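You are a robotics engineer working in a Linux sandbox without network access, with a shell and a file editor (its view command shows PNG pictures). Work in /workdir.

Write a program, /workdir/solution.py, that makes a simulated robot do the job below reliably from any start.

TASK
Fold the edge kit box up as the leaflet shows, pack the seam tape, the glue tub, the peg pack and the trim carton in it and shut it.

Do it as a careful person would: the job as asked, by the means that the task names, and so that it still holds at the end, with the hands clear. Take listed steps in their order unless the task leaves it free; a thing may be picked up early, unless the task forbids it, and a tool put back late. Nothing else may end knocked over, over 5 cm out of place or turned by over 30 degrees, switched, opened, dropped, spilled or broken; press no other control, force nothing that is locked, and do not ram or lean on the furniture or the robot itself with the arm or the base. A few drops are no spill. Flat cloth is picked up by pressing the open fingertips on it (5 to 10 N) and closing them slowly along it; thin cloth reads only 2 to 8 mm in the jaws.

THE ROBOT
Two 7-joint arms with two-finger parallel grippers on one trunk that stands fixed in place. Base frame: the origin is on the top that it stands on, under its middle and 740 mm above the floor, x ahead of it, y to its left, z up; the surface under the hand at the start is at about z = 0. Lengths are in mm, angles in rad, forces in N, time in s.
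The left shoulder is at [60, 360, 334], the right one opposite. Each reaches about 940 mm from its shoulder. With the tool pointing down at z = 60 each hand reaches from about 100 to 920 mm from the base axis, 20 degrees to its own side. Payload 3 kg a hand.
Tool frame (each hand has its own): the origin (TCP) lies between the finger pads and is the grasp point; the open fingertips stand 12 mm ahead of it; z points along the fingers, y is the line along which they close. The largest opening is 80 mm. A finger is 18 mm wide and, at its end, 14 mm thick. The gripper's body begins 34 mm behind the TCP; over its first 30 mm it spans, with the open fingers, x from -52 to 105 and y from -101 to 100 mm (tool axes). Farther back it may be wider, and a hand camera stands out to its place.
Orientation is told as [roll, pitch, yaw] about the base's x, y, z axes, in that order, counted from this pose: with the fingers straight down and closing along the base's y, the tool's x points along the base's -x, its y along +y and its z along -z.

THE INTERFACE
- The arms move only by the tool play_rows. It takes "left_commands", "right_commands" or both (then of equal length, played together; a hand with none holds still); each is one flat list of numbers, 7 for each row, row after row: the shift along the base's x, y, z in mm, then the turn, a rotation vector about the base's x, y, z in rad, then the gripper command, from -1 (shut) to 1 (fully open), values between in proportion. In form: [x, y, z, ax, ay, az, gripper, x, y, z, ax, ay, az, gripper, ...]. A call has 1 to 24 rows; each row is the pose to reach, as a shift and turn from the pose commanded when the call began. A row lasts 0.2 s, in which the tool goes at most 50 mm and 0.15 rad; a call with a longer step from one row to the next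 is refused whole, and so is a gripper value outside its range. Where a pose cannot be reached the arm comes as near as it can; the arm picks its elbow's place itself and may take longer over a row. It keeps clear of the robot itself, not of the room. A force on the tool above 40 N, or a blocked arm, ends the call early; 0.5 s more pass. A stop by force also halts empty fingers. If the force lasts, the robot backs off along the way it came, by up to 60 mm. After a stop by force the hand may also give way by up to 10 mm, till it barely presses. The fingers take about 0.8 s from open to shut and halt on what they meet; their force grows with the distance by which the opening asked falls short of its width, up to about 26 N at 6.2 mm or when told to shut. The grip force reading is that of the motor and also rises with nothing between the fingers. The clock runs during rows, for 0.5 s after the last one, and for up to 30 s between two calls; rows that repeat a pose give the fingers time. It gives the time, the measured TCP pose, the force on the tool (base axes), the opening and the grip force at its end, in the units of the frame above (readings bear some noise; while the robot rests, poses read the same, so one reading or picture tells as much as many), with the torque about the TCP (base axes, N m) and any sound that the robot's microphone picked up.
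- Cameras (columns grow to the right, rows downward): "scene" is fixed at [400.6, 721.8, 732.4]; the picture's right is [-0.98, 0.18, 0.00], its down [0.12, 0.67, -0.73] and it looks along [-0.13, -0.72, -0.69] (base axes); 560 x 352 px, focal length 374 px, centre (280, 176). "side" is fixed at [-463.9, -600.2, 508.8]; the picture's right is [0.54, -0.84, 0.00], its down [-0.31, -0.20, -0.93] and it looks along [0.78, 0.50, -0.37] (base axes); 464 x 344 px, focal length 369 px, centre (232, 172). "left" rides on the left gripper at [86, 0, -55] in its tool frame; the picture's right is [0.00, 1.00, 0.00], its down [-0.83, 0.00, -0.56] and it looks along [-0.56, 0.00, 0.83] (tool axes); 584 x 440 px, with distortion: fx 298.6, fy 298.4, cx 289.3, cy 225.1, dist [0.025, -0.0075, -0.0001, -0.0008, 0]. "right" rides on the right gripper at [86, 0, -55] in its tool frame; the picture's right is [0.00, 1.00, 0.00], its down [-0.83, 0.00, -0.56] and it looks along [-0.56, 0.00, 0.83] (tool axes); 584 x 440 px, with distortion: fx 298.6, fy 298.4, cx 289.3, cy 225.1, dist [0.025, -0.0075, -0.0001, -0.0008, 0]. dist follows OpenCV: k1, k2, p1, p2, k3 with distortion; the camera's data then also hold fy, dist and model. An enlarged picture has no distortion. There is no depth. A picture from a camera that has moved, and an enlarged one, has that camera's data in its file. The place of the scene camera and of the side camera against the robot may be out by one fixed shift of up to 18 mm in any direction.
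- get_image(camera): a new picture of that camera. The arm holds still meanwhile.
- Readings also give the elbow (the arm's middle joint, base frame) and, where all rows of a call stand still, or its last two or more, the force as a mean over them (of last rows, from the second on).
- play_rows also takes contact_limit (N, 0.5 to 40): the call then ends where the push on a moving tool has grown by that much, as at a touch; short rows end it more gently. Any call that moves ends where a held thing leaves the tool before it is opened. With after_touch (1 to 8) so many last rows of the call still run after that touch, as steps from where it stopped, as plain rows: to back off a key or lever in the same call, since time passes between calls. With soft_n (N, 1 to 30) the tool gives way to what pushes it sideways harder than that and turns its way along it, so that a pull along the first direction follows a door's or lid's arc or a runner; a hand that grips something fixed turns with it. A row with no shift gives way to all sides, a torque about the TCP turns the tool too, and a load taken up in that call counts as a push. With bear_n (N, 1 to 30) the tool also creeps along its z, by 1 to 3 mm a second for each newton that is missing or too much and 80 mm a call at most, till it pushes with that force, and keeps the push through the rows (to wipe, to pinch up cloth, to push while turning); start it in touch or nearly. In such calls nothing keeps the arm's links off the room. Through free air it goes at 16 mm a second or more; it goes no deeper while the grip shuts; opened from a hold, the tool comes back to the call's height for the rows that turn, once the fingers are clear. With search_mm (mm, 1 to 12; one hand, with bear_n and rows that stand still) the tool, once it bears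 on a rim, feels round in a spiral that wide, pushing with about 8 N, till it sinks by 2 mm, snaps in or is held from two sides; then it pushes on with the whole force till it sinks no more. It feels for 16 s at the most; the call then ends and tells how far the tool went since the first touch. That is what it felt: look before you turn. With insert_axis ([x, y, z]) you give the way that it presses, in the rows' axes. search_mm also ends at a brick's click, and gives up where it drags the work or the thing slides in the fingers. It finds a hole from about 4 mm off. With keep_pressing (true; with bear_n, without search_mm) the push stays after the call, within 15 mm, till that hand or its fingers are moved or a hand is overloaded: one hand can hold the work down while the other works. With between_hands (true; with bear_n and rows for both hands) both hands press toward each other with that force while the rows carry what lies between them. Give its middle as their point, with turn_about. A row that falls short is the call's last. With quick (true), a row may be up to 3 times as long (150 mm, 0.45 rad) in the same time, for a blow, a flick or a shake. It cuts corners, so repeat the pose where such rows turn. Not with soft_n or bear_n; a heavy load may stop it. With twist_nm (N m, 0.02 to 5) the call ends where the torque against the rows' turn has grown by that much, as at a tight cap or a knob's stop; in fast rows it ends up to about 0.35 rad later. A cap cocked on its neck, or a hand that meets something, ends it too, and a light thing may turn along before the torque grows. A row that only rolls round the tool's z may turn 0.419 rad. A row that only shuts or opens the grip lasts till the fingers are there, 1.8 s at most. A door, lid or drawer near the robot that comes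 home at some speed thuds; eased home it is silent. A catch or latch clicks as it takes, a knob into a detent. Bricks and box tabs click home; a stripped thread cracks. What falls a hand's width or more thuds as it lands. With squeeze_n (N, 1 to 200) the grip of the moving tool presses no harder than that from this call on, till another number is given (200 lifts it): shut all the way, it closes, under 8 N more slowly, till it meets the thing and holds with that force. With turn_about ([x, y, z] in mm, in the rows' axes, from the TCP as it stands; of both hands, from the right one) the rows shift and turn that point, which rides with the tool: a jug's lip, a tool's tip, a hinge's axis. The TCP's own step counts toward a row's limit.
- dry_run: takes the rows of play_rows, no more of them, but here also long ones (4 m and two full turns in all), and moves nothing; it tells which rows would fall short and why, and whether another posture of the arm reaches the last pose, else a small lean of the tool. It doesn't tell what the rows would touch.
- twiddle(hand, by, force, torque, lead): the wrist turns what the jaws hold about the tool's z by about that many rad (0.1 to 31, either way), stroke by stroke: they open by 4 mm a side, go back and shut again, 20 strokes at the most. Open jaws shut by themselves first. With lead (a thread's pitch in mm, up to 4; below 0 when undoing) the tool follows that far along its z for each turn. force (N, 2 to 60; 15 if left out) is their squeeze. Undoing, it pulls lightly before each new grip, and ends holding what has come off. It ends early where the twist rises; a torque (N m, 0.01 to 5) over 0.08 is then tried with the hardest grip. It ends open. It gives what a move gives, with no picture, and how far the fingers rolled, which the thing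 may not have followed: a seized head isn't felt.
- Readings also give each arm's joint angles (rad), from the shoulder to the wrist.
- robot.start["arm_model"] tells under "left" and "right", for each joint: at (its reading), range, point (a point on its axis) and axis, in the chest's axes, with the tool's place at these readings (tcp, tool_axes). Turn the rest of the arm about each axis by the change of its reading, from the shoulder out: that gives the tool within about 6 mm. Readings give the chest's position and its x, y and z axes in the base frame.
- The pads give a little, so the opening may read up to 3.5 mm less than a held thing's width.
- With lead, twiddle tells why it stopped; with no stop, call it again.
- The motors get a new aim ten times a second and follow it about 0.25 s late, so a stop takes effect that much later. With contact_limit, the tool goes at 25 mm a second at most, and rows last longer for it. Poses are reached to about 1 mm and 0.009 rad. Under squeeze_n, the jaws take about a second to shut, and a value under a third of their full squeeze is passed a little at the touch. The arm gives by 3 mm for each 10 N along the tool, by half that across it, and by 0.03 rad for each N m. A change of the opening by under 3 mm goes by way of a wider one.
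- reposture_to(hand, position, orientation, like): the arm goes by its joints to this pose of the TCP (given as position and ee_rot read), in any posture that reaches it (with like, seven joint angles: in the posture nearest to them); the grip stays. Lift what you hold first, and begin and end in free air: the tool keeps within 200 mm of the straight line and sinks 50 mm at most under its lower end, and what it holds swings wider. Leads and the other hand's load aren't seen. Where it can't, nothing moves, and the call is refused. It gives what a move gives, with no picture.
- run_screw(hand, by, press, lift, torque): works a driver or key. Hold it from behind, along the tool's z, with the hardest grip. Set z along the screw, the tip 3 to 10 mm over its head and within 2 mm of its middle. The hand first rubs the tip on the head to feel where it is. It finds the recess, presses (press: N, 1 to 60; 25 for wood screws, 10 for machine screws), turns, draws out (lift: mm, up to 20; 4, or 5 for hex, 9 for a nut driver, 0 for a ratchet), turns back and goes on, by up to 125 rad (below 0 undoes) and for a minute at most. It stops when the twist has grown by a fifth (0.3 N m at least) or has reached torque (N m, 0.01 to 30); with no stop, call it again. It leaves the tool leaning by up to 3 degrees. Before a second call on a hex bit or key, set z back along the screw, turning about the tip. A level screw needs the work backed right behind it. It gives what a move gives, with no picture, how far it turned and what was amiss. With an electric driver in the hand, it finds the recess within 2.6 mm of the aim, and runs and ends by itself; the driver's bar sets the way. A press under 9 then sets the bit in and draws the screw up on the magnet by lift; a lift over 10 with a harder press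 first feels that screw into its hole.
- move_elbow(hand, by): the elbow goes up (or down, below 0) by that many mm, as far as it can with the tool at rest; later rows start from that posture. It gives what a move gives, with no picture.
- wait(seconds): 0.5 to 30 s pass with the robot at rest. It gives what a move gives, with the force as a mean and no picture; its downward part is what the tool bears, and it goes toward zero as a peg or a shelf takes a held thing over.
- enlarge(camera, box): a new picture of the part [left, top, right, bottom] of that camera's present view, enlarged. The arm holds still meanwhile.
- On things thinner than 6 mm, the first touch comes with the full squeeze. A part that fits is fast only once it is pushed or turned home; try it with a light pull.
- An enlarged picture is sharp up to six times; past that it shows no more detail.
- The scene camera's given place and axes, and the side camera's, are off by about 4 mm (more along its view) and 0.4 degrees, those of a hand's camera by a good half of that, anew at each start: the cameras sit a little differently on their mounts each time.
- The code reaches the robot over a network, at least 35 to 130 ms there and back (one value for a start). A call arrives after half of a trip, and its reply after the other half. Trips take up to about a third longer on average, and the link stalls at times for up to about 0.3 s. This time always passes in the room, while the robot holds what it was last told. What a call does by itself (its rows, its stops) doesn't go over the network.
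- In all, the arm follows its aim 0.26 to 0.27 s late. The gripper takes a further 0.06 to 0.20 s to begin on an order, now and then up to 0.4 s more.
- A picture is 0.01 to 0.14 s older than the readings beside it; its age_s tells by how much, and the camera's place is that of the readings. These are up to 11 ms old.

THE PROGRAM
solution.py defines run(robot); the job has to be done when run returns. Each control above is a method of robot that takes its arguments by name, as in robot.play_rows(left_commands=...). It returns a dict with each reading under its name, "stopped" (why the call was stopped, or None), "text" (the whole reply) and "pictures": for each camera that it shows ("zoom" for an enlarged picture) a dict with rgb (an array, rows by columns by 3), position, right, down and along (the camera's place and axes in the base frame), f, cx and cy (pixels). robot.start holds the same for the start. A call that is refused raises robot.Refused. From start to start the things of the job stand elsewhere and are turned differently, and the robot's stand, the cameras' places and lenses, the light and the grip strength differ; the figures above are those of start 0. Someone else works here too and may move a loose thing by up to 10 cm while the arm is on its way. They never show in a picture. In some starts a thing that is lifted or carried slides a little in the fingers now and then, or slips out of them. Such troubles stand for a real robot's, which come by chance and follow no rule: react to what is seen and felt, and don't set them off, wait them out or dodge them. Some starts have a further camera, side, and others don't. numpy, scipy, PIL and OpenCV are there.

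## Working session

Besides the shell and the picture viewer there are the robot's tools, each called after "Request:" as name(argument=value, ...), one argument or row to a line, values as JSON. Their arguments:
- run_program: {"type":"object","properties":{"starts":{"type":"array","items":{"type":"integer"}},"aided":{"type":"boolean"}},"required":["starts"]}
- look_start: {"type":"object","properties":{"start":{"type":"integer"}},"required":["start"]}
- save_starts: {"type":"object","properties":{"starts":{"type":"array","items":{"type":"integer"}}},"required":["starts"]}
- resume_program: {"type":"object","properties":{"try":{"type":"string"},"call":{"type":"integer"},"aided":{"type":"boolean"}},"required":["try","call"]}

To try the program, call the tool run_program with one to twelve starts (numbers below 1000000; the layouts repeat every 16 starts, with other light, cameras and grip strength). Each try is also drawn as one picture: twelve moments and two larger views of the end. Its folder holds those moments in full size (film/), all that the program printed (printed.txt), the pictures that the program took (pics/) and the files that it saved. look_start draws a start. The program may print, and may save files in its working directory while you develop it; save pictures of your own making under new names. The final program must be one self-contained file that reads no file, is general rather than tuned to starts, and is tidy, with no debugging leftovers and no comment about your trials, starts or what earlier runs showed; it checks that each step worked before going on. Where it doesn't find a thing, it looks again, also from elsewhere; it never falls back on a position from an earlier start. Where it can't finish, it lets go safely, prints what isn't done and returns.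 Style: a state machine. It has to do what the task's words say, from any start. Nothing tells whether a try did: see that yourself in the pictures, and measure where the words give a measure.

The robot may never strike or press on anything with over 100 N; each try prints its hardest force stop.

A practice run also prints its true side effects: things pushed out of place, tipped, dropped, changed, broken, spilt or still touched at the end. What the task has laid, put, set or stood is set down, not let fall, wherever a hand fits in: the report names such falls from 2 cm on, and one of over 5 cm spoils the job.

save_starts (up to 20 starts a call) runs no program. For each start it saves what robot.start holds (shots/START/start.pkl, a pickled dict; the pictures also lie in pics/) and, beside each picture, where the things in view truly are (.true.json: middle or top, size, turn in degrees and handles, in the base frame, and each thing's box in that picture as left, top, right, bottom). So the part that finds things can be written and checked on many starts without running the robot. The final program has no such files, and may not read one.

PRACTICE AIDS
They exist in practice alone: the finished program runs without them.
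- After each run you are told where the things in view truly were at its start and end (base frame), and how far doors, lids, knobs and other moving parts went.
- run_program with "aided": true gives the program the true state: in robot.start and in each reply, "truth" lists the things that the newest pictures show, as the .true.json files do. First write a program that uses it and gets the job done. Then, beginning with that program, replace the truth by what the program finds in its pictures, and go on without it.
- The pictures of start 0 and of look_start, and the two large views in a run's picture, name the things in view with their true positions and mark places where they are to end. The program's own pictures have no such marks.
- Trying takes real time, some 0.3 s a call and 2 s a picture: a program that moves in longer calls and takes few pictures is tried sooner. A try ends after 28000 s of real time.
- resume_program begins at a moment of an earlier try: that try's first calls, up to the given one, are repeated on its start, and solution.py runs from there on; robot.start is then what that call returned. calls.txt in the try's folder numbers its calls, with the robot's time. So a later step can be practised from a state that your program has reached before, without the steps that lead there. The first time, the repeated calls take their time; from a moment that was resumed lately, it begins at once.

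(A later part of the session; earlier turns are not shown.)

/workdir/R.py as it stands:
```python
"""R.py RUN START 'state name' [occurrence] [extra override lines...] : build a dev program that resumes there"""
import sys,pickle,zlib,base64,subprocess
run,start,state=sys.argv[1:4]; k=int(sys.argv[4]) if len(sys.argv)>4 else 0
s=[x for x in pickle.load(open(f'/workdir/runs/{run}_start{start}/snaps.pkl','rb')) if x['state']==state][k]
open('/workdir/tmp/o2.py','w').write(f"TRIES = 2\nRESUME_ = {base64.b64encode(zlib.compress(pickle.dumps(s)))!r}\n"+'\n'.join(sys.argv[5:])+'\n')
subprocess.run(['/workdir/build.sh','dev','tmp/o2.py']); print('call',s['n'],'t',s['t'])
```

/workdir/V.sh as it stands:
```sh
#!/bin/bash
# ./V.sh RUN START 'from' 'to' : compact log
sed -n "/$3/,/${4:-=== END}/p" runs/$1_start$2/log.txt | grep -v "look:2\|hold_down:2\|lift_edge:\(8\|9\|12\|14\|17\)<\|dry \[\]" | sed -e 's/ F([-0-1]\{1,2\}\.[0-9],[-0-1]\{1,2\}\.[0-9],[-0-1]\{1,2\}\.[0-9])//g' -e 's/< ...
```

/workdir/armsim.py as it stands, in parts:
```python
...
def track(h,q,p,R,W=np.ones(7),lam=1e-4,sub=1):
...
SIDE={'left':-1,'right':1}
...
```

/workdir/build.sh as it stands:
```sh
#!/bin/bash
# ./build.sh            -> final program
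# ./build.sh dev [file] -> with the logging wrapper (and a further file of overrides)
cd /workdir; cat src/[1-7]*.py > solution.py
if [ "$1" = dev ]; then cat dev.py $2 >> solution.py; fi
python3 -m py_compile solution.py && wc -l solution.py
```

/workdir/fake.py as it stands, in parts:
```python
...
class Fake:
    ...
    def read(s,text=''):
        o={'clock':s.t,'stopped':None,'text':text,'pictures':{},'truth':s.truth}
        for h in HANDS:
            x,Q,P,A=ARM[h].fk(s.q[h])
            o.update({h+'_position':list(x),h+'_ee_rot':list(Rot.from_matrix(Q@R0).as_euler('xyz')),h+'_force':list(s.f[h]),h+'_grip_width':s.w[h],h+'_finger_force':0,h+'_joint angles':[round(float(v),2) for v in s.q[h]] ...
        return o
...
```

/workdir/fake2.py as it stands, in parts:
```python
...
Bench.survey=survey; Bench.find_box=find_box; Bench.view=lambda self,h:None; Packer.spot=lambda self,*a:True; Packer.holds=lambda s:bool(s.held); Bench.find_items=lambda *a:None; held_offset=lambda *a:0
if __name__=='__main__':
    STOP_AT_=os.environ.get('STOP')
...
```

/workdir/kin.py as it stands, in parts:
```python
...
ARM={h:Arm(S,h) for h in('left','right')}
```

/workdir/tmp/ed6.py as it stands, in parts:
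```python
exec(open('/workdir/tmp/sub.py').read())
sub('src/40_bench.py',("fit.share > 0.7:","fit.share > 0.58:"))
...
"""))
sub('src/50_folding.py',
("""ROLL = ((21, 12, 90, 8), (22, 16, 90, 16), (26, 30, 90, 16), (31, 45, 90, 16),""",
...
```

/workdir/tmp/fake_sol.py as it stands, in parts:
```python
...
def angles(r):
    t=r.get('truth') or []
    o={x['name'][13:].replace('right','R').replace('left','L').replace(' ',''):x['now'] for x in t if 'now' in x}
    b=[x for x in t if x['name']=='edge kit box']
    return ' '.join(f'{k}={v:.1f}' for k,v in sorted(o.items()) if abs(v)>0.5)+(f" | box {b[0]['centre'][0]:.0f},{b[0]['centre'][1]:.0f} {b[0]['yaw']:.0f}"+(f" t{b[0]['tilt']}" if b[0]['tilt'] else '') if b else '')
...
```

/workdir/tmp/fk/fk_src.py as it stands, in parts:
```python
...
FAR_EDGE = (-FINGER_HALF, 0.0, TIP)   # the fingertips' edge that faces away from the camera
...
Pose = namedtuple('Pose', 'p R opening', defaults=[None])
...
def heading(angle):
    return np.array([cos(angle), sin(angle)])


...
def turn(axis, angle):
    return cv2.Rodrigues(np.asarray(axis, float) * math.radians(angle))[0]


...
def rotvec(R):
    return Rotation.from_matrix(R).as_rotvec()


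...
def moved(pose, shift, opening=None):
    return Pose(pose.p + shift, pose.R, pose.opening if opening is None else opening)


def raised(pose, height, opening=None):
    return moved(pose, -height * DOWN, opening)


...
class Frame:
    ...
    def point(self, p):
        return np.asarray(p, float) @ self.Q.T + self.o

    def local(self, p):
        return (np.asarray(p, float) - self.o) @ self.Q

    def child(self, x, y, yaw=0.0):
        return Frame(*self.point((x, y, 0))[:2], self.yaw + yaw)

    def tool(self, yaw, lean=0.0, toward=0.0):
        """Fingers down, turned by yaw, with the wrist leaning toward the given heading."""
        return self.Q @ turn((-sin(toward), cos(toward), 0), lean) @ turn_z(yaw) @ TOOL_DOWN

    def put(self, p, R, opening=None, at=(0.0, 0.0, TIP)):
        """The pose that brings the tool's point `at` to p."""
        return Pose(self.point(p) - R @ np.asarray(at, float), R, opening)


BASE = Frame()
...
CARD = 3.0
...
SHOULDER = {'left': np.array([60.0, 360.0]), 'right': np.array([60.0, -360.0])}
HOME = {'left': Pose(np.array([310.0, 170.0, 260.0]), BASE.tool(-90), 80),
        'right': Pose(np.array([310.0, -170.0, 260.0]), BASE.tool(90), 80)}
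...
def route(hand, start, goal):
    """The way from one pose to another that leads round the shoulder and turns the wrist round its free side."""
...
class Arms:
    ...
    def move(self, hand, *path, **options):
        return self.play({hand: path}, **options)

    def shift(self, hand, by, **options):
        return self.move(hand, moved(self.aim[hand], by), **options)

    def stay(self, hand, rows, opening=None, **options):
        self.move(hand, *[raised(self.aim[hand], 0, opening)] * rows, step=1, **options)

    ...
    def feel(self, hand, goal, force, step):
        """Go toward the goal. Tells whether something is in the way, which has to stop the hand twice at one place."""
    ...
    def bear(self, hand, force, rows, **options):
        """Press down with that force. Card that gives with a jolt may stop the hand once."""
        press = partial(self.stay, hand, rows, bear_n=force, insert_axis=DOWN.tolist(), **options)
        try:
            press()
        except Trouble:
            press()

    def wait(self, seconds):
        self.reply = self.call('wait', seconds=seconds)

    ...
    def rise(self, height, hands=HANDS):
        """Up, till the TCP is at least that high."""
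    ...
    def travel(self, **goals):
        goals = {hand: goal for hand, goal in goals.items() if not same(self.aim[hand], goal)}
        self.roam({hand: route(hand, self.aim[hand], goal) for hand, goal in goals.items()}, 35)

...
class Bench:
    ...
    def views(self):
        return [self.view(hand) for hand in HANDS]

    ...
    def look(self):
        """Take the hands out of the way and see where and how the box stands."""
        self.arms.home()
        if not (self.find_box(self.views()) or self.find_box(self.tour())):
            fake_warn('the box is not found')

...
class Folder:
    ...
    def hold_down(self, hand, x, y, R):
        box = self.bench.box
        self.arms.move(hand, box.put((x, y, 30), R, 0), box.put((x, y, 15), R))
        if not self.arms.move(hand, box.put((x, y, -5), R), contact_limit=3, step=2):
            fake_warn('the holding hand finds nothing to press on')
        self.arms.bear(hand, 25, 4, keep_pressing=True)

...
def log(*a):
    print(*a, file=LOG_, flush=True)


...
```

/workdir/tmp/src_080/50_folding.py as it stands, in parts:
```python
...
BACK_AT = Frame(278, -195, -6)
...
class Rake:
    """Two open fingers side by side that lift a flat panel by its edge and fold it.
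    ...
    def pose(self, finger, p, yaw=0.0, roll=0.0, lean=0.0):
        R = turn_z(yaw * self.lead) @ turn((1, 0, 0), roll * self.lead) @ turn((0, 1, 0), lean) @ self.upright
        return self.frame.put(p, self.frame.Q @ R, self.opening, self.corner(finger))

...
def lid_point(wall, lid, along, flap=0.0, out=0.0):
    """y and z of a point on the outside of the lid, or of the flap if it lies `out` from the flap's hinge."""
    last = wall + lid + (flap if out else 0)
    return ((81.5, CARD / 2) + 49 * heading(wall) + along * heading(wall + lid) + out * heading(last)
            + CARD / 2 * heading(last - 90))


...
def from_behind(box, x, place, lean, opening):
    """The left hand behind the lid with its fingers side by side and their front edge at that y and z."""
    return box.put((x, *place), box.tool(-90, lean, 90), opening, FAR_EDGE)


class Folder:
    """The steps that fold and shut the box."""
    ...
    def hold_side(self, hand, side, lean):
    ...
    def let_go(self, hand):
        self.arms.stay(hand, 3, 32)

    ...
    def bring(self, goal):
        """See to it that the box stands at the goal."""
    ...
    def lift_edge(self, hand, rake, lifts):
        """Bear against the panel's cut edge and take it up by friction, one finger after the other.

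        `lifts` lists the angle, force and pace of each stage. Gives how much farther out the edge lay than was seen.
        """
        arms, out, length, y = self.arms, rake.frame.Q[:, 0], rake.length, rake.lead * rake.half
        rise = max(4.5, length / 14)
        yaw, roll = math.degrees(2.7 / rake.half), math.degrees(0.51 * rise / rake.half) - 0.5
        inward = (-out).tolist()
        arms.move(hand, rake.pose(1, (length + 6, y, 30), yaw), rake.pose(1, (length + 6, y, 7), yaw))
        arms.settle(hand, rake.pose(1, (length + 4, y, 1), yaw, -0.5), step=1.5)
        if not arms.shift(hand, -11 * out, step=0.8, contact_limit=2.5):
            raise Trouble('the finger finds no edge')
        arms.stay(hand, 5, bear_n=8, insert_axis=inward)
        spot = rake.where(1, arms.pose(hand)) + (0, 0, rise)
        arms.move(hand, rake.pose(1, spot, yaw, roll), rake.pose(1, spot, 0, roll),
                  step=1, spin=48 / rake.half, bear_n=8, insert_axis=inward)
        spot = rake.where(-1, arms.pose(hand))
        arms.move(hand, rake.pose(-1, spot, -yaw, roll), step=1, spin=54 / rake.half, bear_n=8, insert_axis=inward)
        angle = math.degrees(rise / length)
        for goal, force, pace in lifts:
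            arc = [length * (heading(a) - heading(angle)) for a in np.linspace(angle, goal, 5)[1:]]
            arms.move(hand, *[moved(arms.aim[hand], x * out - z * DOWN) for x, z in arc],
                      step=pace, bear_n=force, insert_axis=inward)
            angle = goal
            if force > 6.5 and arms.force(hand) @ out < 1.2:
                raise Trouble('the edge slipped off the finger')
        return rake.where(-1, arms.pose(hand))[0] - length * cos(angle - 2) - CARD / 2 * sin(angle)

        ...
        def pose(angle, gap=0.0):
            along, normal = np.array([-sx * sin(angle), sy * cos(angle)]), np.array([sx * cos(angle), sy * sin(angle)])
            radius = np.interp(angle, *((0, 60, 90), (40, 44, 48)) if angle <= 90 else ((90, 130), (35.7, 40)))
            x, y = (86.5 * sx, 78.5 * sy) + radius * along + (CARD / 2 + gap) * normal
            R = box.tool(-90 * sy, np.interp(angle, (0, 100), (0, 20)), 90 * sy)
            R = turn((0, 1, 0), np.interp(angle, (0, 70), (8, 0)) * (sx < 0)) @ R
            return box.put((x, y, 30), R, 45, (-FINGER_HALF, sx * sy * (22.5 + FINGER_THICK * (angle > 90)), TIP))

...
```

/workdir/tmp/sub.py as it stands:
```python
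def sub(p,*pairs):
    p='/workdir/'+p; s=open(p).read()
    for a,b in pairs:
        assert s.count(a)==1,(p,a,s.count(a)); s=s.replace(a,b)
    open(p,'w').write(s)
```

```bash
cd /workdir && sed -n 135,221p src/10_geometry.py; ./V.sh 079 208 '=== turn in the back ears' '=== pack the seam' | cut -c1-150
```

```text
        'front wall': ('floor', (0, -81.5), (0, -1), rectangle(-86.5, 86.5, -130.5, -81.5)),
        'wall top': ('front wall', (0, -130.5), (0, -1), rectangle(-84, 84, -137.4, -130.5)),
        'inner wall': ('wall top', (0, -137.4), (0, -1), inner_wall),
        'back wall': ('floor', (0, 81.5), (0, 1), rectangle(-86.5, 86.5, 81.5, 130.5)),
        'lid': ('back wall', (0, 130.5), (0, 1), rectangle(-81.5, 81.5, 130.5, 283.4)),
        'flap': ('lid', (0, 283.4), (0, 1), [(-77, 283.4), (77, 283.4), (65.3, 323.8), (-65.3, 323.8)]),
    }
    for side, s in (('left', -1), ('right', 1)):
        panels[side + ' tab'] = ('inner wall', (0, -184.3), (0, -1), rectangle(30 * s, 63 * s, -187.2, -184.3))
        panels[side + ' side'] = ('floor', (86.5 * s, 0), (s, 0), rectangle(86.5 * s, 135.5 * s, -78.5, 78.5))
        panels[side + ' wing'] = ('lid', (81.5 * s, 0), (s, 0), [(s * x, y) for x, y in wing])
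        for end, t, tip in (('front', -1, 138), ('back', 1, 134.5)):
            ear = [(89.5, 78.5), (133.6, 78.5), (133.6, tip - 20), (123.6, tip), (89.5, tip)]
            panels[f'{side} {end} ear'] = (side + ' side', (0, 78.5 * t), (0, t), [(s * x, t * y) for x, y in ear])
    return panels


PANELS = box_panels()
CARD = 3.0


def panel_frames(folds):
    """Each panel's turn and shift in the box frame, for the given fold angles."""
    frames = {}
    for name, (parent, hinge, out, _) in PANELS.items():
        if parent is None:
            frames[name] = (np.eye(3), np.zeros(3))
        else:
            pivot, Q = np.array([*hinge, CARD / 2]), turn((out[1], -out[0], 0), folds.get(name, 0.0))
            R, t = frames[parent]
            frames[name] = (R @ Q, t + R @ (pivot - Q @ pivot))
    return frames


def plates(box, folds):
    """The corners of every panel, on both its faces, in the base frame."""
    return [box.point(np.array([(x, y, z) for z in (0, CARD) for x, y in PANELS[name][3]]) @ R.T + t)
            for name, (R, t) in panel_frames(folds).items()]


def rim_samples(spacing=7.0):
    """Points along every panel's rim: the panel's number, the point and the rim's direction."""
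    rows = []
    for k, (_, _, _, outline) in enumerate(PANELS.values()):
        corners = np.array(outline, float)
        for a, b in zip(corners, np.roll(corners, -1, axis=0)):
            length = np.linalg.norm(b - a)
            n = int(length / spacing)
            rows += [(k, *(a + (b - a) * (i + 1) / (n + 1)), z, *(b - a) / length, 0)
                     for i in range(n) for z in (0, CARD)]
    rows = np.array(rows)
    return rows[:, 0].astype(int), rows[:, 1:4], rows[:, 4:]


RIM_PANEL, RIM_POINT, RIM_WAY = rim_samples()


def rims(box, folds):
    """The rim samples and their directions in the base frame."""
    R, t = (np.array(part)[RIM_PANEL] for part in zip(*panel_frames(folds).values()))
    return box.point(np.einsum('nij,nj->ni', R, RIM_POINT) + t), np.einsum('nij,nj->ni', R, RIM_WAY) @ box.Q.T


class Item(namedtuple('Item', 'name length width height hole colours berth slide')):
    """A thing to pack. It is set down at its berth in the box frame and then slid along x."""

    @property
    def round(self):
        return self.length == self.width

    def outline(self):
        if self.round:
            return circle(self.width / 2)
        return rectangle(-self.length / 2, self.length / 2, -self.width / 2, self.width / 2)


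ITEMS = (Item('seam tape', 54, 54, 19, 32, ((4, 12, 0.12),), (15, 46), 32),
         Item('glue tub', 50, 50, 23, 0, ((310, 35, 0.15),), (-24, 48), 0),
         Item('peg pack', 80, 40, 22, 0, ((183, 13, 0.2),), (3, -21), -53),
         Item('trim carton', 70, 45, 20, 0, ((45, 6, 0.36), (41, 12, 0.58)), (18, -23), 0))
LEAFLET = rectangle(-96, 96, -210, 210)


def footprint(item, place):
    return place.point([(x, y, 0) for x, y in item.outline()])


=== turn in the back ears | call 301 real 790
302 hold_side:4   R(84,-44,83) w35.6 |  (271,-11,26)
303 hold_side:5   R(85,-44,24) w35.6 |  (271,-11,26)
304 hold_side:6   R(87,-43,24) w3.0 |  (269,-12,26)
305 carry:1   R(86,-44,24) w3.0 |  (277,-195,-5)
  FIT ok 0.1s (276,-198,-5) n218 0.85 err(-0,-2,0) RBE=-16/-15 LBE=-16/-17
308 turn_ear:12   L(-89,118,80) w44.7 |  (277,-195,-5)
309 turn_ear:13   L(-88,119,27) w44.7 |  (277,-195,-5)
310 turn_ear:15   L(-33,48,27) w44.8 | LBE=158 (276,-196,-5)
311 turn_ear:16 wait  |  (276,-196,-5)
312 turn_ear:17   L(-22,102,28) w45.0 | LBE=92 (277,-195,-5)
313 turn_ear:18   L(-23,101,87) w45.0 |  (277,-195,-5)
314 turn_ear:12   L(87,119,84) w45.0 |  (277,-195,-5)
315 turn_ear:13   L(86,119,29) w45.0 |  (277,-195,-5)
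316 turn_ear:15   L(33,49,26) w44.8 R(86,-43,24) w3.0 | RBE=158 (277,-195,-5)
317 turn_ear:16 wait  |  (277,-195,-5)
318 turn_ear:17   L(21,102,26) w44.8 | RBE=92 (277,-195,-5)
319 turn_ear:18   L(21,102,89) w44.8 |  (277,-195,-5)
320 let_go:1   R(86,-44,24) w31.7 |  (277,-195,-5)
  FIT ok 0.1s (276,-196,-5) n315 0.97 err(-0,-0,0)
=== crease the flap | call 326 real 908
327 crease:4   L(-1,341,70) w80.0 R(1,164,85) w0.1 |  (277,-195,-5)
329 hold_down:3   R(1,165,6) w0.1 |  (277,-195,-5) touch
330 hold_down:5   R(1,165,4) F(-2,-3,20) w0.1 |  (277,-195,-5)
332 lift_edge:10   L(-1,338,2) w80.0 R(1,165,4) F(-2,-4,25) w0.1 |  (277,-195,-5)
333 lift_edge:10   L(-1,338,1) w80.0 R(1,165,4) F(-2,-4,24) w0.1 |  (277,-195,-5)
334 lift_edge:10   L(-1,339,1) w80.0 R(1,165,4) F(-2,-4,25) w0.1 |  (277,-195,-5)
335 lift_edge:11   L(-2,335,1) w79.9 R(1,165,4) F(-1,-4,24) w0.1 |  (277,-195,-5) touch
336 lift_edge:13   L(-2,335,1) F(0,6,0) w79.8 R(1,165,4) F(-2,-4,25) w0.1 |  (277,-195,-5)
337 lift_edge:15   L(-2,333,2) F(1,5,-1) w79.9 R(1,165,4) F(-1,-4,25) w0.1 | FL=4 (277,-195,-5)
338 lift_edge:18   L(-1,334,2) F(-1,8,-0) w79.7 R(1,165,4) F(-4,-5,24) w0.1 |  (277,-195,-5)
339 lift_edge:22   L(-2,333,7) w80.0 R(1,165,4) F(-2,-5,26) w0.1 | FL=11 (276,-196,-6)
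340 lift_edge:22   L(-1,327,21) F(0,10,3) w80.0 R(1,165,4) F(-2,-6,25) w0.1 | FL=34 (276,-196,-6)
341 crease:12   L(-2,285,30) F(0,2,1) w79.9 R(1,165,4) F(-2,-6,25) w0.1 | FL=107 (276,-196,-6)
342 crease:13 wait  L(-2,284,30) F(-0,2,0) w79.9 R(1,165,4) F(-2,-5,25) w0.1 |  (276,-196,-6)
343 crease:14   L(-2,319,21) w80.0 R(1,165,4) F(-2,-5,25) w0.1 | FL=62 (276,-196,-6)
  FIT ok 0.1s (275,-197,-6) n312 0.96 err(-0,-0,0) FL=66/62
=== crease the left wing | call 347 real 961
348 crease:4   L(-140,219,69) w43.8 R(44,163,84) w0.0 |  (276,-196,-6)
350 hold_down:3   R(45,165,4) w0.0 |  (276,-196,-5) touch
351 hold_down:5   R(45,165,3) F(-2,-5,21) w0.0 |  (276,-196,-6)
353 lift_edge:10   L(-137,220,1) w43.8 R(45,165,3) F(-3,-5,24) w0.0 |  (276,-196,-6)
354 lift_edge:10   L(-138,219,1) w43.8 R(45,165,3) F(-2,-5,24) w0.0 |  (276,-196,-6)
355 lift_edge:10   L(-136,219,1) w43.8 R(45,165,3) F(-3,-5,25) w0.0 |  (276,-196,-6)
356 lift_edge:11   L(-134,220,0) w43.8 R(45,165,3) F(-3,-5,25) w0.0 |  (276,-196,-6) touch
357 lift_edge:13   L(-133,219,0) F(-6,0,1) w43.8 R(45,165,3) F(-2,-5,25) w0.0 |  (276,-196,-6)
358 lift_edge:15   L(-131,218,2) F(-8,1,-0) w44.0 R(45,165,3) F(-1,-4,23) w0.0 | LW=5 (276,-195,-6)
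359 lift_edge:18   L(-133,217,2) F(-7,2,0) w43.2 R(45,165,3) F(-1,-5,24) w0.0 |  (276,-195,-6)
360 lift_edge:22   L(-132,218,6) F(-11,2,-1) w43.6 R(45,164,3) F(3,-4,23) w0.0 | LW=11 (278,-195,-6)
361 lift_edge:22   L(-127,217,20) F(-10,2,-1) w43.4 R(45,164,3) F(4,-4,22) w0.0 | LW=32 (278,-195,-6)
362 crease:12   L(-61,216,14) F(-3,0,0) w43.9 R(45,164,3) F(4,-2,26) w0.0 | LW=155 (278,-195,-6)
363 crease:13 wait  L(-61,216,14) F(-2,-0,2) w43.9 R(45,164,3) F(4,-2,25) w0.0 |  (278,-195,-6)
364 crease:14   L(-103,216,31) w44.1 R(45,165,3) F(4,-2,26) w0.0 | LW=91 (278,-195,-6)
  FIT ok 0.1s (275,-197,-6) n302 0.97 err(-0,-0,-0) LW=91/91
=== crease the right wing | call 370 real 1024
371 bring:15   R(134,-350,318) w79.9 |  (276,-196,-6)
372 hold_side:4   L(-86,25,84) w36.1 |  (276,-196,-6)
373 hold_side:5   L(-86,25,24) w36.1 |  (276,-196,-6)
374 hold_side:6   L(-87,25,25) w2.6 |  (277,-196,-6)
375 carry:1   L(-86,25,25) w2.6 |  (325,-99,32)
376 let_go:1   L(-86,25,25) w31.3 |  (325,-99,32)
  FIT ok 0.1s (324,-99,32) n349 0.94 err(-1,0,-0)
382 crease:4   L(138,219,70) w44.2 R(-45,165,86) w0.2 |  (325,-99,32)
384 hold_down:3   R(-45,164,5) w0.2 |  (325,-98,32) touch
385 hold_down:5   R(-45,164,4) F(-4,-2,21) w0.2 |  (325,-98,32)
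387 lift_edge:10   L(135,220,2) w44.2 R(-45,164,4) F(-5,-2,25) w0.2 |  (325,-98,32)
388 lift_edge:10   L(135,220,0) F(-0,0,2) w44.2 R(-45,164,4) F(-5,-2,26) w0.2 |  (325,-98,32)
389 lift_edge:10   L(135,220,0) w44.2 R(-45,164,4) F(-5,-1,25) w0.2 |  (325,-98,32)
390 lift_edge:11   L(134,221,1) w43.9 R(-45,164,4) F(-5,-2,25) w0.2 | RW=2 (325,-98,32) touch
391 lift_edge:13   L(133,220,1) F(5,0,-0) w44.1 R(-45,164,4) F(-5,-2,25) w0.2 |  (325,-98,33)
392 lift_edge:15   L(131,219,3) F(7,3,-2) w43.6 R(-45,164,4) F(-4,-2,25) w0.2 | RW=7 (325,-97,33)
393 lift_edge:18   L(133,218,3) F(8,1,-1) w43.4 R(-45,164,4) F(-6,-1,26) w0.2 |  (325,-97,33)
394 lift_edge:22   L(132,219,7) F(12,2,-1) w43.3 R(-45,164,4) F(-5,-2,25) w0.2 | RW=13 (325,-97,33)
395 lift_edge:22   L(126,218,22) F(9,1,1) w43.3 R(-45,164,4) F(-6,-2,24) w0.2 | RW=36 (325,-97,33)
396 crease:12   L(61,217,12) F(3,-0,2) w44.3 R(-45,164,4) F(-5,-2,26) w0.2 | RW=158 (325,-97,33)
397 crease:13 wait  L(60,217,12) F(3,-0,2) w44.3 R(-45,164,4) F(-6,-1,25) w0.2 |  (325,-97,33)
398 crease:14   L(102,217,28) w44.3 R(-45,164,4) F(-5,-2,25) w0.2 | RW=93 (325,-97,33)
  FIT ok 0.1s (325,-98,33) n346 0.93 err(-1,0,-0) RW=94/93
=== lift the lid | call 403 real 1118
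404 hold_side:4   R(-87,-45,83) w35.8 |  (326,-98,33)
405 hold_side:5   R(-87,-45,24) w35.8 |  (326,-98,33)
406 hold_side:6   R(-86,-45,24) w2.5 |  (326,-98,33)
407 lift_lid:8   L(79,252,77) w32.6 |  (326,-98,33)
408 lift_lid:9   L(80,251,21) w32.6 |  (326,-98,33)
409 lift_lid:10   L(80,252,21) w2.9 | RW=90 (326,-98,33)
410 lift_lid:13   L(81,216,96) F(2,4,1) w3.1 R(-86,-44,24) F(-2,-3,0) w2.5 | LID=14 (326,-99,33)
411 lift_lid:14   L(81,120,156) F(1,1,2) w3.0 R(-86,-45,24) F(-1,-2,-0) w2.5 | LID=12 (325,-99,32)
412 lift_lid:15 wait  L(81,120,156) F(1,2,1) w3.0 R(-86,-45,24) F(-1,-2,0) w2.5 |  (325,-99,32)
413 lift_lid:16   L(82,212,100) w3.0 R(-86,-44,24) F(0,2,1) w2.5 | LID=5 (324,-97,33)
414 let_go:1   L(81,213,100) w31.7 | LID=1 (325,-98,33)
415 lift_lid:18   L(81,181,151) w31.7 |  (325,-98,33)
416 let_go:1   R(-86,-44,24) w31.6 |  (325,-98,33)
  FIT ok 0.1s (324,-98,33) n332 0.97 err(-0,-0,-0) BW=23/-0 LID=1/1
=== raise the back wall | call 421 real 1198
422 hold_side:4   R(-87,-45,84) w36.4 qr(0.56,-0.15,0.10,3.01,0.98,0.44,-2.43) | BW=23 (325,-98,33)
423 hold_side:5   R(-87,-46,24) w36.4 |  (325,-98,33)
424 hold_side:6   R(-86,-46,24) w2.6 |  (325,-98,33)
425 carry:1   R(-86,-49,26) w2.6 | LS=91 (316,-55,-10) tilt2
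426 let_go:1   R(-86,-49,25) w32.0 | BW=22 (316,-55,-10)
  FIT ok 0.1s (316,-56,-9) n321 0.92 err(-0,-0,0) BW=23/22 LID=-1/1
432 hold_side:4   R(86,-45,84) w35.7 |  (316,-55,-10)
433 hold_side:5   R(87,-45,24) w35.7 |  (316,-55,-10)
434 hold_side:6   R(87,-45,24) w2.6 |  (316,-55,-10)
435 raise_lid:15   L(-37,305,146) w59.8 ql(0.14,-0.42,0.16,3.03,0.75,0.63,-2.10) |  (316,-56,-9)
436 raise_lid:16   L(-38,295,57) w59.8 |  (316,-56,-9)
437 raise_lid:17   L(-10,92,166) w59.8 | LID=11 (316,-56,-9)
438 raise_lid:17   L(-9,46,142) F(0,0,2) w59.8 | LID=25 BW=91 (316,-56,-9)
439 raise_back_wall:4 wait  |  (316,-56,-9)
440 raise_back_wall:5   L(-38,290,57) w59.8 | LID=10 (316,-56,-9)
441 raise_back_wall:5   L(-38,296,57) w59.8 |  (316,-56,-9)
442 raise_back_wall:6   L(-38,295,208) w59.8 | BW=42 (316,-56,-9)
443 let_go:1   R(87,-45,24) w32.0 |  (316,-56,-9)
  FIT ok 0.1s (316,-57,-9) n220 0.87 err(0,-1,0) BW=43/42 LID=9/10
=== pack the seam tape | call 448 real 1302
```

```bash
cd /workdir && cat > tmp/x1.py <<'EOF'
def raise_flat_(self):
    arms, box = self.arms, self.bring(BACK_AT)
    self.hold_side('right', 'right', 15)
    arms.bear('right', 15, 4, keep_pressing=True)
    rake = Rake(box.child(28, 81.5, 90), 242.3, 30, 1)
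    arms.travel(left=rake.pose(0, (rake.length + 10, 0, 70)))
    off = self.lift_edge('left', rake, ((5, 5, 2), (10, 4, 3), (16, 4, 3), (23, 3, 4), (30, 3, 4)))
    log('offset', off)
    self.bench.views()
    def at_rim(wall, lid):
        return from_behind(box, 20, lid_point(wall, lid, 192) - 14 * heading(70), 20, 30)
    def on_back(wall, lid, along, lean):
        return from_behind(box, 10, lid_point(wall, lid, along), lean, 30)
    for st in ((22, 16), (31, 18), (40, 19), (48, 20)):
        arms.move('left', at_rim(*st), step=8)
    self.bench.views()
    for st in ((60, 20, 176, 22), (70, 22, 150, 22), (80, 22, 120, 22), (90, 22, 105, 24)):
        arms.move('left', on_back(*st), step=11)
    self.bench.views()
    arms.move('left', on_back(60, 15, 150, 22), at_rim(40, 12), at_rim(25, 6), step=14)
    arms.shift('left', 20 * box.Q[:, 1])
    arms.rise(260, ['left'])
    self.bench.views()
    def on_face(wall, lid):
        return box.put((0, *lid_point(wall, lid, 70) + (0, CARD)), box.tool(-90), 0)
    arms.travel(left=raised(on_face(45, 10), 130))
    arms.move('left', on_face(45, 10), step=20)
    arms.move('left', on_face(30, 0), on_face(15, 0), raised(on_face(0, 0), 4), step=8)
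    arms.bear('left', 10, 4)
    arms.wait(5.5)
    arms.move('left', on_face(15, 0), on_face(30, 0), on_face(45, 10), step=8)
    self.bench.views()
    self.let_go('right')
    self.bench.hoped = {'back wall': 10.0, 'lid': 3.0}
    self.bench.look()
    arms.wait(20)
    self.bench.look()
    raise Quit_
Folder.fold_flap = raise_flat_
EOF
python3 - <<'EOF'
exec(open('/workdir/tmp/sub.py').read())
sub('src/50_folding.py',("rise = max(4.5, length / 14)","rise = np.clip(length / 14, 4.5, 7.6)"))
EOF
python3 R.py 079 208 'crease the flap' 0 "$(cat tmp/x1.py)"
```

```text
2182 solution.py
call 326 t 616.1
```

Request:
resume_program(
  try="079_start208",
  call=326,
  aided=true,
)

```text
start 208: the program ran to its end; ended at 729 s after 56 calls; force stops 0; side effects: none; picture: runs/086_start208/film.png
truly, at the start (base frame, mm): edge kit box middle [216.0, 85.0, 2.0], turned 27.0 degrees; seam tape middle [191.0, -189.0, 10.0], turned -6.0 degrees; edge kit box inside top [215.0, 87.0, 3.0], turned 27.0 degrees; glue tub middle [266.0, -281.0, 12.0], turned -82.0 degrees; peg pack middle [83.0, -235.0, 11.0], turned 92.0 degrees; trim carton middle [406.0, -227.0, 10.0], turned 148.0 degrees; fabric bolt middle [464.0, -480.0, 20.0], turned -89.0 degrees; box leaflet middle [580.0, 83.0, 133.0], turned -99.0 degrees; edge kit box right front ear middle [363.0, 40.0, 2.0], turned to -0.0 degrees (shut 90.0, open 0.0)
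truly, at the end (base frame, mm): edge kit box middle [276.0, -197.0, 2.0], turned -6.0 degrees; seam tape middle [452.0, -311.0, 10.0], turned -5.0 degrees; edge kit box inside top [277.0, -195.0, 3.0], turned -6.0 degrees; glue tub middle [457.0, -374.0, 12.0], turned -82.0 degrees; peg pack middle [531.0, -355.0, 11.0], turned 90.0 degrees; trim carton middle [372.0, -367.0, 10.0], turned 90.0 degrees; edge kit box wall top middle [269.0, -275.0, 51.0], turned to 90.0 degrees (shut 90.0, open 0.0); edge kit box right back ear middle [343.0, -126.0, 26.0], turned to 91.9 degrees (shut 90.0, open 0.0); edge kit box right side middle [363.0, -205.0, 26.0], turned to 90.0 degrees (shut 90.0, open 0.0); edge kit box lid flap middle [306.0, 105.0, 17.0], turned to 1.1 degrees (shut 90.0, open 0.0); edge kit box left back ear middle [225.0, -114.0, 26.0], turned to 91.5 degrees (shut 90.0, open 0.0); edge kit box inner wall middle [269.0, -271.0, 26.0], turned to 89.2 degrees (shut 90.0, open 0.0); edge kit box right front ear middle [326.0, -281.0, 26.0], turned to 89.6 degrees (shut 90.0, open 0.0); edge kit box front wall middle [268.0, -279.0, 26.0], turned to 89.4 degrees (shut 90.0, open 0.0); edge kit box left side middle [190.0, -189.0, 26.0], turned to 89.2 degrees (shut 90.0, open 0.0); edge kit box back wall middle [287.0, -91.0, 2.0], turned to 0.0 degrees (shut 90.0, open 0.0)
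truly, parts that move: edge kit box right front ear turns from 90 (shut) to 0 (open) degrees: -0 at the start, -33.6 to 139 on the way, 89.6 at the end; edge kit box right side turns from 90 (shut) to 0 (open) degrees: 0 at the start, 0 to 148.1 on the way, 90 at the end; edge kit box right back ear turns from 90 (shut) to 0 (open) degrees: 0 at the start, -33.6 to 158.3 on the way, 91.9 at the end; edge kit box front wall turns from 90 (shut) to 0 (open) degrees: -0 at the start, -0 to 90.3 on the way, 89.4 at the end; edge kit box wall top turns from 90 (shut) to 0 (open) degrees: -0 at the start, -0 to 97.5 on the way, 90 at the end; edge kit box back wall turns from 90 (shut) to 0 (open) degrees: -0 at the start, -0.7 to 0.7 on the way, 0 at the end; edge kit box inner wall turns from 90 (shut) to 0 (open) degrees: 0 at the start, 0 to 103.2 on the way, 89.2 at the end; edge kit box right lid wing turns from 90 (shut) to 0 (open) degrees: 0 at the start, 0 to 0.2 on the way, 0.2 at the end
```

```bash
cd /workdir && ./V.sh 086 208 '=== crease' | cut -c1-190
```

```text
=== crease the flap | call 327 real 725
328 hold_side:4   R(85,-45,84) w36.3 |  (277,-195,-5)
329 hold_side:5   R(85,-44,24) w36.3 |  (277,-195,-5)
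330 hold_side:6   R(86,-44,24) w2.8 |  (276,-195,-5)
331    R(86,-44,24) F(-2,0,14) w2.8 |  (276,-195,-5)
332    L(27,343,70) w30.2 R(86,-44,24) F(-2,0,14) w2.8 |  (276,-195,-5)
333 lift_edge:9   L(27,341,6) w30.2 R(86,-44,24) F(-1,0,15) w2.8 |  (276,-195,-5)
334 lift_edge:10   L(27,339,1) w30.2 R(86,-44,24) F(-2,0,14) w2.8 |  (276,-195,-5)
335 lift_edge:10   L(26,339,0) w30.2 R(86,-44,24) F(-1,-0,13) w2.8 |  (276,-195,-5)
336 lift_edge:10   L(26,339,0) w30.2 R(86,-44,24) F(-0,0,12) w2.8 |  (276,-195,-5)
337 lift_edge:11   L(26,336,1) w30.2 R(86,-44,24) F(-1,-0,14) w2.8 |  (276,-196,-5) touch
338 lift_edge:13   L(27,335,0) F(-0,5,1) w30.1 R(86,-44,24) F(-1,-1,14) w2.8 |  (276,-196,-5)
339 lift_edge:15   L(27,333,4) F(-0,5,0) w29.9 R(86,-44,24) F(1,-2,13) w2.8 | LID=1 (276,-197,-5)
340 lift_edge:18   L(30,335,4) F(0,9,0) w29.8 R(86,-45,24) F(2,-2,13) w2.8 |  (276,-197,-5)
341 lift_edge:22   L(28,334,17) F(0,3,0) w30.2 R(86,-44,24) F(2,-1,13) w2.8 | LID=3 (276,-197,-5)
342 lift_edge:22   L(29,332,38) F(-0,3,0) w29.8 R(86,-45,24) F(-2,-3,19) w2.8 | LID=6 (276,-197,-5)
343 lift_edge:22   L(29,326,62) F(-0,2,-0) w29.8 R(86,-44,24) F(0,-2,12) w2.8 | LID=8 (276,-197,-5)
344 lift_edge:22   L(29,318,91) w29.8 R(86,-44,24) F(-1,-3,14) w2.8 | LID=12 (276,-197,-5)
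345 lift_edge:22   L(29,307,117) w29.8 R(86,-44,24) F(-0,-3,14) w2.8 | LID=14 (276,-197,-5)
offset -1.3150951344791793
348    L(28,287,122) F(1,6,5) w30.6 R(86,-45,24) F(-1,-3,12) w2.9 | FL=4 LID=40 (275,-199,-4)
349    L(27,258,155) F(0,1,2) w30.5 R(86,-45,24) F(-2,-2,14) w2.9 | LID=47 (275,-199,-4)
350    L(24,224,180) w30.3 R(86,-45,24) F(-1,-2,14) w2.9 | FL=1 LID=12 (275,-198,-4)
351    L(23,192,199) w30.3 R(86,-44,24) F(-0,-3,13) w2.9 |  (275,-198,-4)
354    L(11,148,214) w30.3 R(86,-44,24) F(0,-2,13) w2.8 |  (276,-198,-5)
355    L(10,104,194) w30.3 R(86,-44,24) F(1,-2,16) w2.8 |  (276,-198,-5)
356    L(12,77,165) w30.3 R(86,-44,24) F(-2,-2,18) w2.8 |  (276,-197,-5)
357    L(10,54,145) w30.3 R(86,-44,24) F(-0,-4,13) w2.8 |  (276,-197,-5)
360    L(22,295,103) w30.3 R(86,-44,24) F(0,-2,12) w2.8 |  (276,-197,-5)
361    L(25,316,103) w30.3 R(86,-45,24) F(2,-2,12) w2.8 |  (275,-197,-5)
362    L(22,315,249) w30.3 R(86,-45,24) F(1,-3,15) w2.8 |  (276,-197,-5)
365    L(1,158,226) w0.0 R(86,-45,24) F(0,-1,13) w2.8 |  (276,-197,-5)
366    L(1,158,96) w0.0 R(86,-44,24) F(0,1,13) w2.8 |  (276,-197,-5)
367    L(0,201,6) w0.0 R(86,-44,24) F(-3,-0,19) w2.8 | LID=2 (276,-196,-5)
368    L(0,201,3) F(-1,2,8) w0.0 R(86,-44,24) F(-0,-0,14) w2.8 | LID=0 (276,-196,-5)
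369  wait  L(0,201,3) F(-1,3,11) w0.0 R(86,-44,24) F(0,0,13) w2.8 |  (276,-196,-5)
370    L(0,157,91) w0.0 R(86,-44,24) F(0,1,13) w2.8 | LID=5 (276,-196,-5)
373 let_go:1   R(86,-44,19) F(0,-0,3) w31.6 |  (276,-196,-5)
  FIT ok 0.1s (275,-197,-5) n321 0.97 err(-0,-0,-0) BW=1/0 LID=4/5
380  wait  |  (276,-196,-5)
  FIT ok 0.1s (275,-197,-5) n320 0.97 err(-0,-0,-0) BW=0/0 LID=4/5
=== END state=crease the flap call 382 real 896
```

```bash
cd /workdir && wc -l kin.py armsim.py fake2.py && cat armsim.py | head -90; sed -n 1,12p tmp/cov.py
```

```text
   39 kin.py
   28 armsim.py
   99 fake2.py
  166 total
import numpy as np, math
from scipy.spatial.transform import Rotation as Rot
from kin import ARM
def track(h,q,p,R,W=np.ones(7),lam=1e-4,sub=1):
    A_=ARM[h]; lo=A_.rng[:,0]; hi=A_.rng[:,1]; q=q.copy()
    for k in range(30):
        x,Q,P,A=A_.fk(q); e=np.r_[(p-x)/1000,0.3*Rot.from_matrix(R@Q.T).as_rotvec()]
        if np.linalg.norm(e)<1e-4: break
        J=np.vstack([np.cross(A,x-P).T/1000,0.3*A.T]); w=W.copy()
        for _ in range(3):
            dq=w*(J.T@np.linalg.solve((J*w)@J.T+lam*np.eye(6),e)); bad=((q+dq<lo)|(q+dq>hi))&(w>0)
            if not bad.any(): break
            w[bad]=0
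        dq*=min(1,0.1/np.abs(dq).max()); q=np.clip(q+dq,lo,hi)
    return q,np.linalg.norm(e)*1000
def capsules(h,q):
    x,R,P,A=ARM[h].fk(q); S=P[1]; E=P[3]; u=A[2]*np.sign(A[2]@(E-S))
    Wc=P[5]+A[5]*((P[4]-P[5])@A[5]); f=A[4]*np.sign(A[4]@(Wc-E)); sd=A[5]*SIDE[h]; z=R[:,2]
    F=x-207*z
    return {'up':(S,S+230*u,62),'elbow':(E-55*A[3],E+55*A[3],60),'fore':(Wc-320*f,Wc-210*f,60),'bulge':(Wc-200*f+70*sd,Wc+85*sd,42),
     'l6':(Wc-20*sd,Wc+60*sd,52),'l67':(Wc,F,48),'l7':(F-50*z,x-125*z,45),'hand':(x-67*z-70*R[:,1],x-67*z+70*R[:,1],31),'cam':(x-62*z+90*R[:,0],x-76*z,15)}
SIDE={'left':-1,'right':1}
def segd(a,b,c,d):
    t=np.linspace(0,1,9)[:,None]; p=a+(b-a)*t; v=d-c; s=np.clip((p-c)@v/(v@v),0,1)[:,None]
    return np.linalg.norm(p-c-s*v,axis=1).min()
def gap(ql,qr,skip=('hand','cam')):
    L=capsules('left',ql); R=capsules('right',qr)
    return min((segd(*a[:2],*b[:2])-a[2]-b[2],n,m) for n,a in L.items() for m,b in R.items() if not(n in skip and m in skip))
"""map of the places from which some grip with true room takes the item"""
import sys; sys.path.insert(0,'/workdir')
src=''.join(open(f).read() for f in sorted(__import__('glob').glob('/workdir/src/[1-7]*.py')))
exec(src)
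class A: pass
b=Bench.__new__(Bench); b.leaflet=Frame(2000,0,0); b.wall=700; b.places={}
p=Packer(None,b)
def best(item,place):
    gs=p.grips(item,place) or p.grips(item,place,LEANS)
    r=[shoulder_room('right',g,backed_off(g,CARRY_HEIGHT),hover(g)) for g in gs]
    return max(r,default=None)
xs=range(-60,261,20); ys=range(-20,-341,-20)
```

```bash
cd /workdir && cat kin.py | head -40; cat > tmp/tip.py <<'EOF'
import sys; sys.path.insert(0,'/workdir')
exec(''.join(open(f).read() for f in sorted(__import__('glob').glob('/workdir/src/[1-7]*.py'))))
import armsim
from kin import ARM
def qhome(h):
    x,y=HOME[h].p[:2]-SHOULDER[h]; b=SIDE[h]*math.atan2(y,x)
    q=np.array([b,-0.3,0,2.6,0,0.8,b-math.pi/2])
    return armsim.track(h,q,HOME[h].p,HOME[h].R)[0]
def follow(h,q,a,path):
    qs=[];worst=0
    for b in path:
        n=int(max(np.linalg.norm(b.p-a.p)/30,np.linalg.norm(rotvec(b.R@a.R.T))/0.12))+1
        for k in range(1,n+1):
            q,e=armsim.track(h,q,a.p+(b.p-a.p)*k/n,Rotation.from_rotvec(rotvec(b.R@a.R.T)*k/n).as_matrix()@a.R); worst=max(worst,e)
        qs.append(q); a=b
    return qs,worst
def margin(h,qs):
    r=ARM[h].rng; m=np.minimum(np.array(qs)-r[:,0],r[:,1]-np.array(qs)); return m.min(), int(np.argmin(m.min(0)))+1
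def tipped(box,hand,side,y,lean,phi,slip=0.0):
    g=BASE.put((86.5*SIDE[side],y,24),BASE.tool(90*SIDE[hand],lean+slip*phi,-90),0)
    T=turn((1,0,0),-phi); c=np.array([0,81.5,1.5])
    return Pose(box.point(c+T@(g.p-c)),box.Q@T@g.R,0)
if __name__=='__main__':
    for box in (BACK_AT,):
      for hand,side in (('right','right'),('right','left'),('left','left'),('left','right')):
        for y in (-45,0,40):
          s=''
          for lean in (15,25,35,45):
            path=[tipped(box,hand,side,y,lean,p) for p in range(0,91,10)]
            pre=route(hand,HOME[hand],raised(path[0],60))
            qs,e=follow(hand,qhome(hand),HOME[hand],pre+path)
            m,j=margin(hand,qs)
            s+=f' | l{lean}: e{e:4.1f} m{m:.2f} j{j} q3 {qs[-1][2]:.1f} q5 {qs[-1][4]:.1f}'
          print(hand,side,y,s)
EOF
python3 tmp/tip.py
```

```text
import numpy as np, pickle, math
from scipy.spatial.transform import Rotation as Rot
def rod(k,a):
    K=np.array([[0,-k[2],k[1]],[k[2],0,-k[0]],[-k[1],k[0],0]])
    return np.eye(3)+math.sin(a)*K+(1-math.cos(a))*K@K
class Arm:
    def __init__(s,start,h):
        m=start['arm_model'][h]; c=np.array([0,0,334.])
        s.at=np.array(m['at']); s.rng=np.array(m['range']); s.pt=np.array(m['point'])+c
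        s.ax=np.array(m['axis']); s.ax/=np.linalg.norm(s.ax,axis=1)[:,None]
        s.tcp=np.array(m['tcp'])+c; s.Rt=np.array(m['tool_axes']).T
    def fk(s,q):
        R=np.eye(3); t=np.zeros(3); P=[];A=[];Ts=[]
        for i in range(7):
            P.append(R@s.pt[i]+t); A.append(R@s.ax[i])
            Q=rod(s.ax[i],q[i]-s.at[i]); t=t+R@(s.pt[i]-Q@s.pt[i]); R=R@Q; Ts.append((R,t))
        return R@s.tcp+t,R@s.Rt,np.array(P),np.array(A)
    def ik(s,p,R,q,margin=0.03,it=60,qref=None):
        q=q.copy(); lo=s.rng[:,0]+margin; hi=s.rng[:,1]-margin; mid=(lo+hi)/2
        for k in range(it):
            x,Q,P,A=s.fk(q)
            e=np.r_[(p-x)/300,Rot.from_matrix(R@Q.T).as_rotvec()]
            n=np.linalg.norm(e)
            if n<1e-3 and k>5: break
            if n>0.4: e*=0.4/n
            J=np.vstack([np.cross(A,x-P).T/300,A.T])
            w=np.ones(7)
            for _ in range(3):
                Jw=J*w; Ji=(Jw.T@np.linalg.inv(Jw@Jw.T+1e-4*np.eye(6)))*w[:,None]
                u=(q-mid)/(hi-mid); g=-0.05*u**5 if qref is None else 0.2*(qref-q)
                dq=Ji@e+(np.eye(7)-Ji@J)@(g*w)
                bad=((q+dq<lo)|(q+dq>hi))&(w>0)
                if not bad.any(): break
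                w[bad]=0
            q=np.clip(q+dq,lo,hi)
        x,Q,P,A=s.fk(q)
        return q,np.linalg.norm(p-x)+300*np.linalg.norm(Rot.from_matrix(R@Q.T).as_rotvec())
S=pickle.load(open('/workdir/shots/0/start.pkl','rb'))
ARM={h:Arm(S,h) for h in('left','right')}
right right -45  | l15: e 0.1 m0.00 j4 q3 -1.1 q5 0.1 | l25: e 0.1 m0.00 j4 q3 -1.0 q5 0.1 | l35: e 0.1 m0.00 j4 q3 -1.1 q5 0.2 | l45: e 0.1 m0.01 j4 q3 -0.3 q5 -0.3
right right 0  | l15: e 0.1 m0.04 j4 q3 -0.9 q5 0.1 | l25: e43.1 m0.00 j1 q3 -1.8 q5 -1.2 | l35: e 4.6 m0.00 j1 q3 -1.7 q5 -1.4 | l45: e 0.1 m0.00 j1 q3 -1.9 q5 -1.1
right right 40  | l15: e 0.1 m0.08 j4 q3 -0.8 q5 0.1 | l25: e 0.0 m0.04 j4 q3 -1.0 q5 0.3 | l35: e310.0 m0.02 j6 q3 -2.0 q5 2.2 | l45: e 0.1 m0.00 j1 q3 -1.9 q5 -1.2
right left -45  | l15: e83.6 m0.00 j2 q3 1.8 q5 0.6 | l25: e265.2 m0.00 j4 q3 0.0 q5 2.6 | l35: e271.6 m0.00 j4 q3 -1.7 q5 2.8 | l45: e235.0 m0.00 j4 q3 -1.5 q5 2.7
right left 0  | l15: e48.9 m0.00 j4 q3 -0.8 q5 0.1 | l25: e53.8 m0.00 j4 q3 -0.8 q5 0.2 | l35: e285.8 m0.00 j4 q3 -1.7 q5 2.8 | l45: e247.3 m0.00 j4 q3 -1.7 q5 2.8
right left 40  | l15: e25.2 m0.00 j4 q3 -0.8 q5 0.2 | l25: e29.1 m0.00 j4 q3 -0.7 q5 0.2 | l35: e28.9 m0.00 j4 q3 -0.9 q5 0.3 | l45: e202.6 m0.00 j4 q3 -0.1 q5 2.8
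left left -45  | l15: e34.9 m0.00 j6 q3 1.0 q5 -0.5 | l25: e32.9 m0.01 j6 q3 1.2 q5 0.1 | l35: e24.2 m0.00 j6 q3 1.2 q5 0.1 | l45: e 0.1 m0.00 j6 q3 1.1 q5 -0.0
left left 0  | l15: e37.8 m0.00 j6 q3 0.9 q5 -0.7 | l25: e36.8 m0.01 j6 q3 1.1 q5 -0.0 | l35: e33.5 m0.00 j6 q3 1.1 q5 0.0 | l45: e15.0 m0.00 j6 q3 1.0 q5 0.0
left left 40  | l15: e46.3 m0.01 j6 q3 0.8 q5 -0.8 | l25: e38.8 m0.01 j6 q3 0.9 q5 -0.3 | l35: e38.1 m0.00 j6 q3 1.0 q5 -0.0 | l45: e27.1 m0.01 j6 q3 1.0 q5 0.1
left right -45  | l15: e 0.1 m0.20 j2 q3 1.1 q5 -0.6 | l25: e 0.1 m0.30 j4 q3 1.1 q5 -0.5 | l35: e 0.1 m0.31 j4 q3 1.1 q5 -0.3 | l45: e375.0 m0.27 j2 q3 1.4 q5 -1.2
left right 0  | l15: e 0.1 m0.10 j2 q3 1.0 q5 -0.8 | l25: e 0.1 m0.27 j6 q3 1.0 q5 -0.6 | l35: e 0.1 m0.28 j6 q3 1.0 q5 -0.5 | l45: e 0.1 m0.31 j4 q3 0.9 q5 -0.4
left right 40  | l15: e 0.1 m0.12 j2 q3 0.8 q5 -1.7 | l25: e 0.1 m0.24 j6 q3 0.9 q5 -0.8 | l35: e 0.1 m0.24 j6 q3 0.8 q5 -0.6 | l45: e 0.1 m0.29 j6 q3 0.8 q5 -0.6/workdir/armsim.py:14: RuntimeWarning: divide by zero encountered in scalar divide
  dq*=min(1,0.1/np.abs(dq).max()); q=np.clip(q+dq,lo,hi)
```

```bash
cd /workdir && cat > tmp/x1.py <<'EOF'
def tip_(self):
    def on_front(angle, gap=0.0):
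        y, z = (81.5, CARD / 2) + (164.5 + gap) * heading(180 - angle) + 32 * heading(90 - angle)
        return box.put((55, y, z), box.tool(90, 8, 0), 0, FAR_EDGE)

    def swing(angles, force):
        for a, b in zip(angles, angles[1:]):
            inward = box.Q @ (0, *heading(-(a + b) / 2))
            arc = [moved(arms.aim['right'], on_front(c).p - on_front(a).p) for c in np.linspace(a, b, 4)[1:]]
            arms.move('right', *arc, step=4, bear_n=force, insert_axis=inward.tolist())
            log('   off', box.local(arms.pose('right').p) - box.local(on_front(b).p))

    arms, box = self.arms, self.bring(BACK_AT)
    holder = box.tool(-90, 12, 90)
    arms.travel(left=box.put((45, 245, 85), holder, 0), right=raised(on_front(0, 12), 55))
    self.hold_down('left', 45, 245, holder)
    arms.move('right', on_front(0, 8), step=15)
    arms.feel('right', on_front(0, -6), 2.5, 2)
    arms.stay('right', 4, bear_n=9, insert_axis=box.Q[:, 1].tolist())
    swing((0, 8, 20, 36, 54, 72, 90), 9)
    self.bench.views()
    swing((90, 72, 54, 36, 20, 8, 0), 6)
    self.bench.views()
    arms.move('right', on_front(0, 12), step=4)
    self.bench.views()
    self.bench.hoped = {'back wall': 15.0, 'lid': 0.0}
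    self.bench.look()
    arms.wait(20)
    self.bench.look()
    raise Quit_
Folder.fold_flap = tip_
EOF
python3 R.py 079 208 'crease the flap' 0 "$(cat tmp/x1.py)"
```

```text
2174 solution.py
call 326 t 616.1
```

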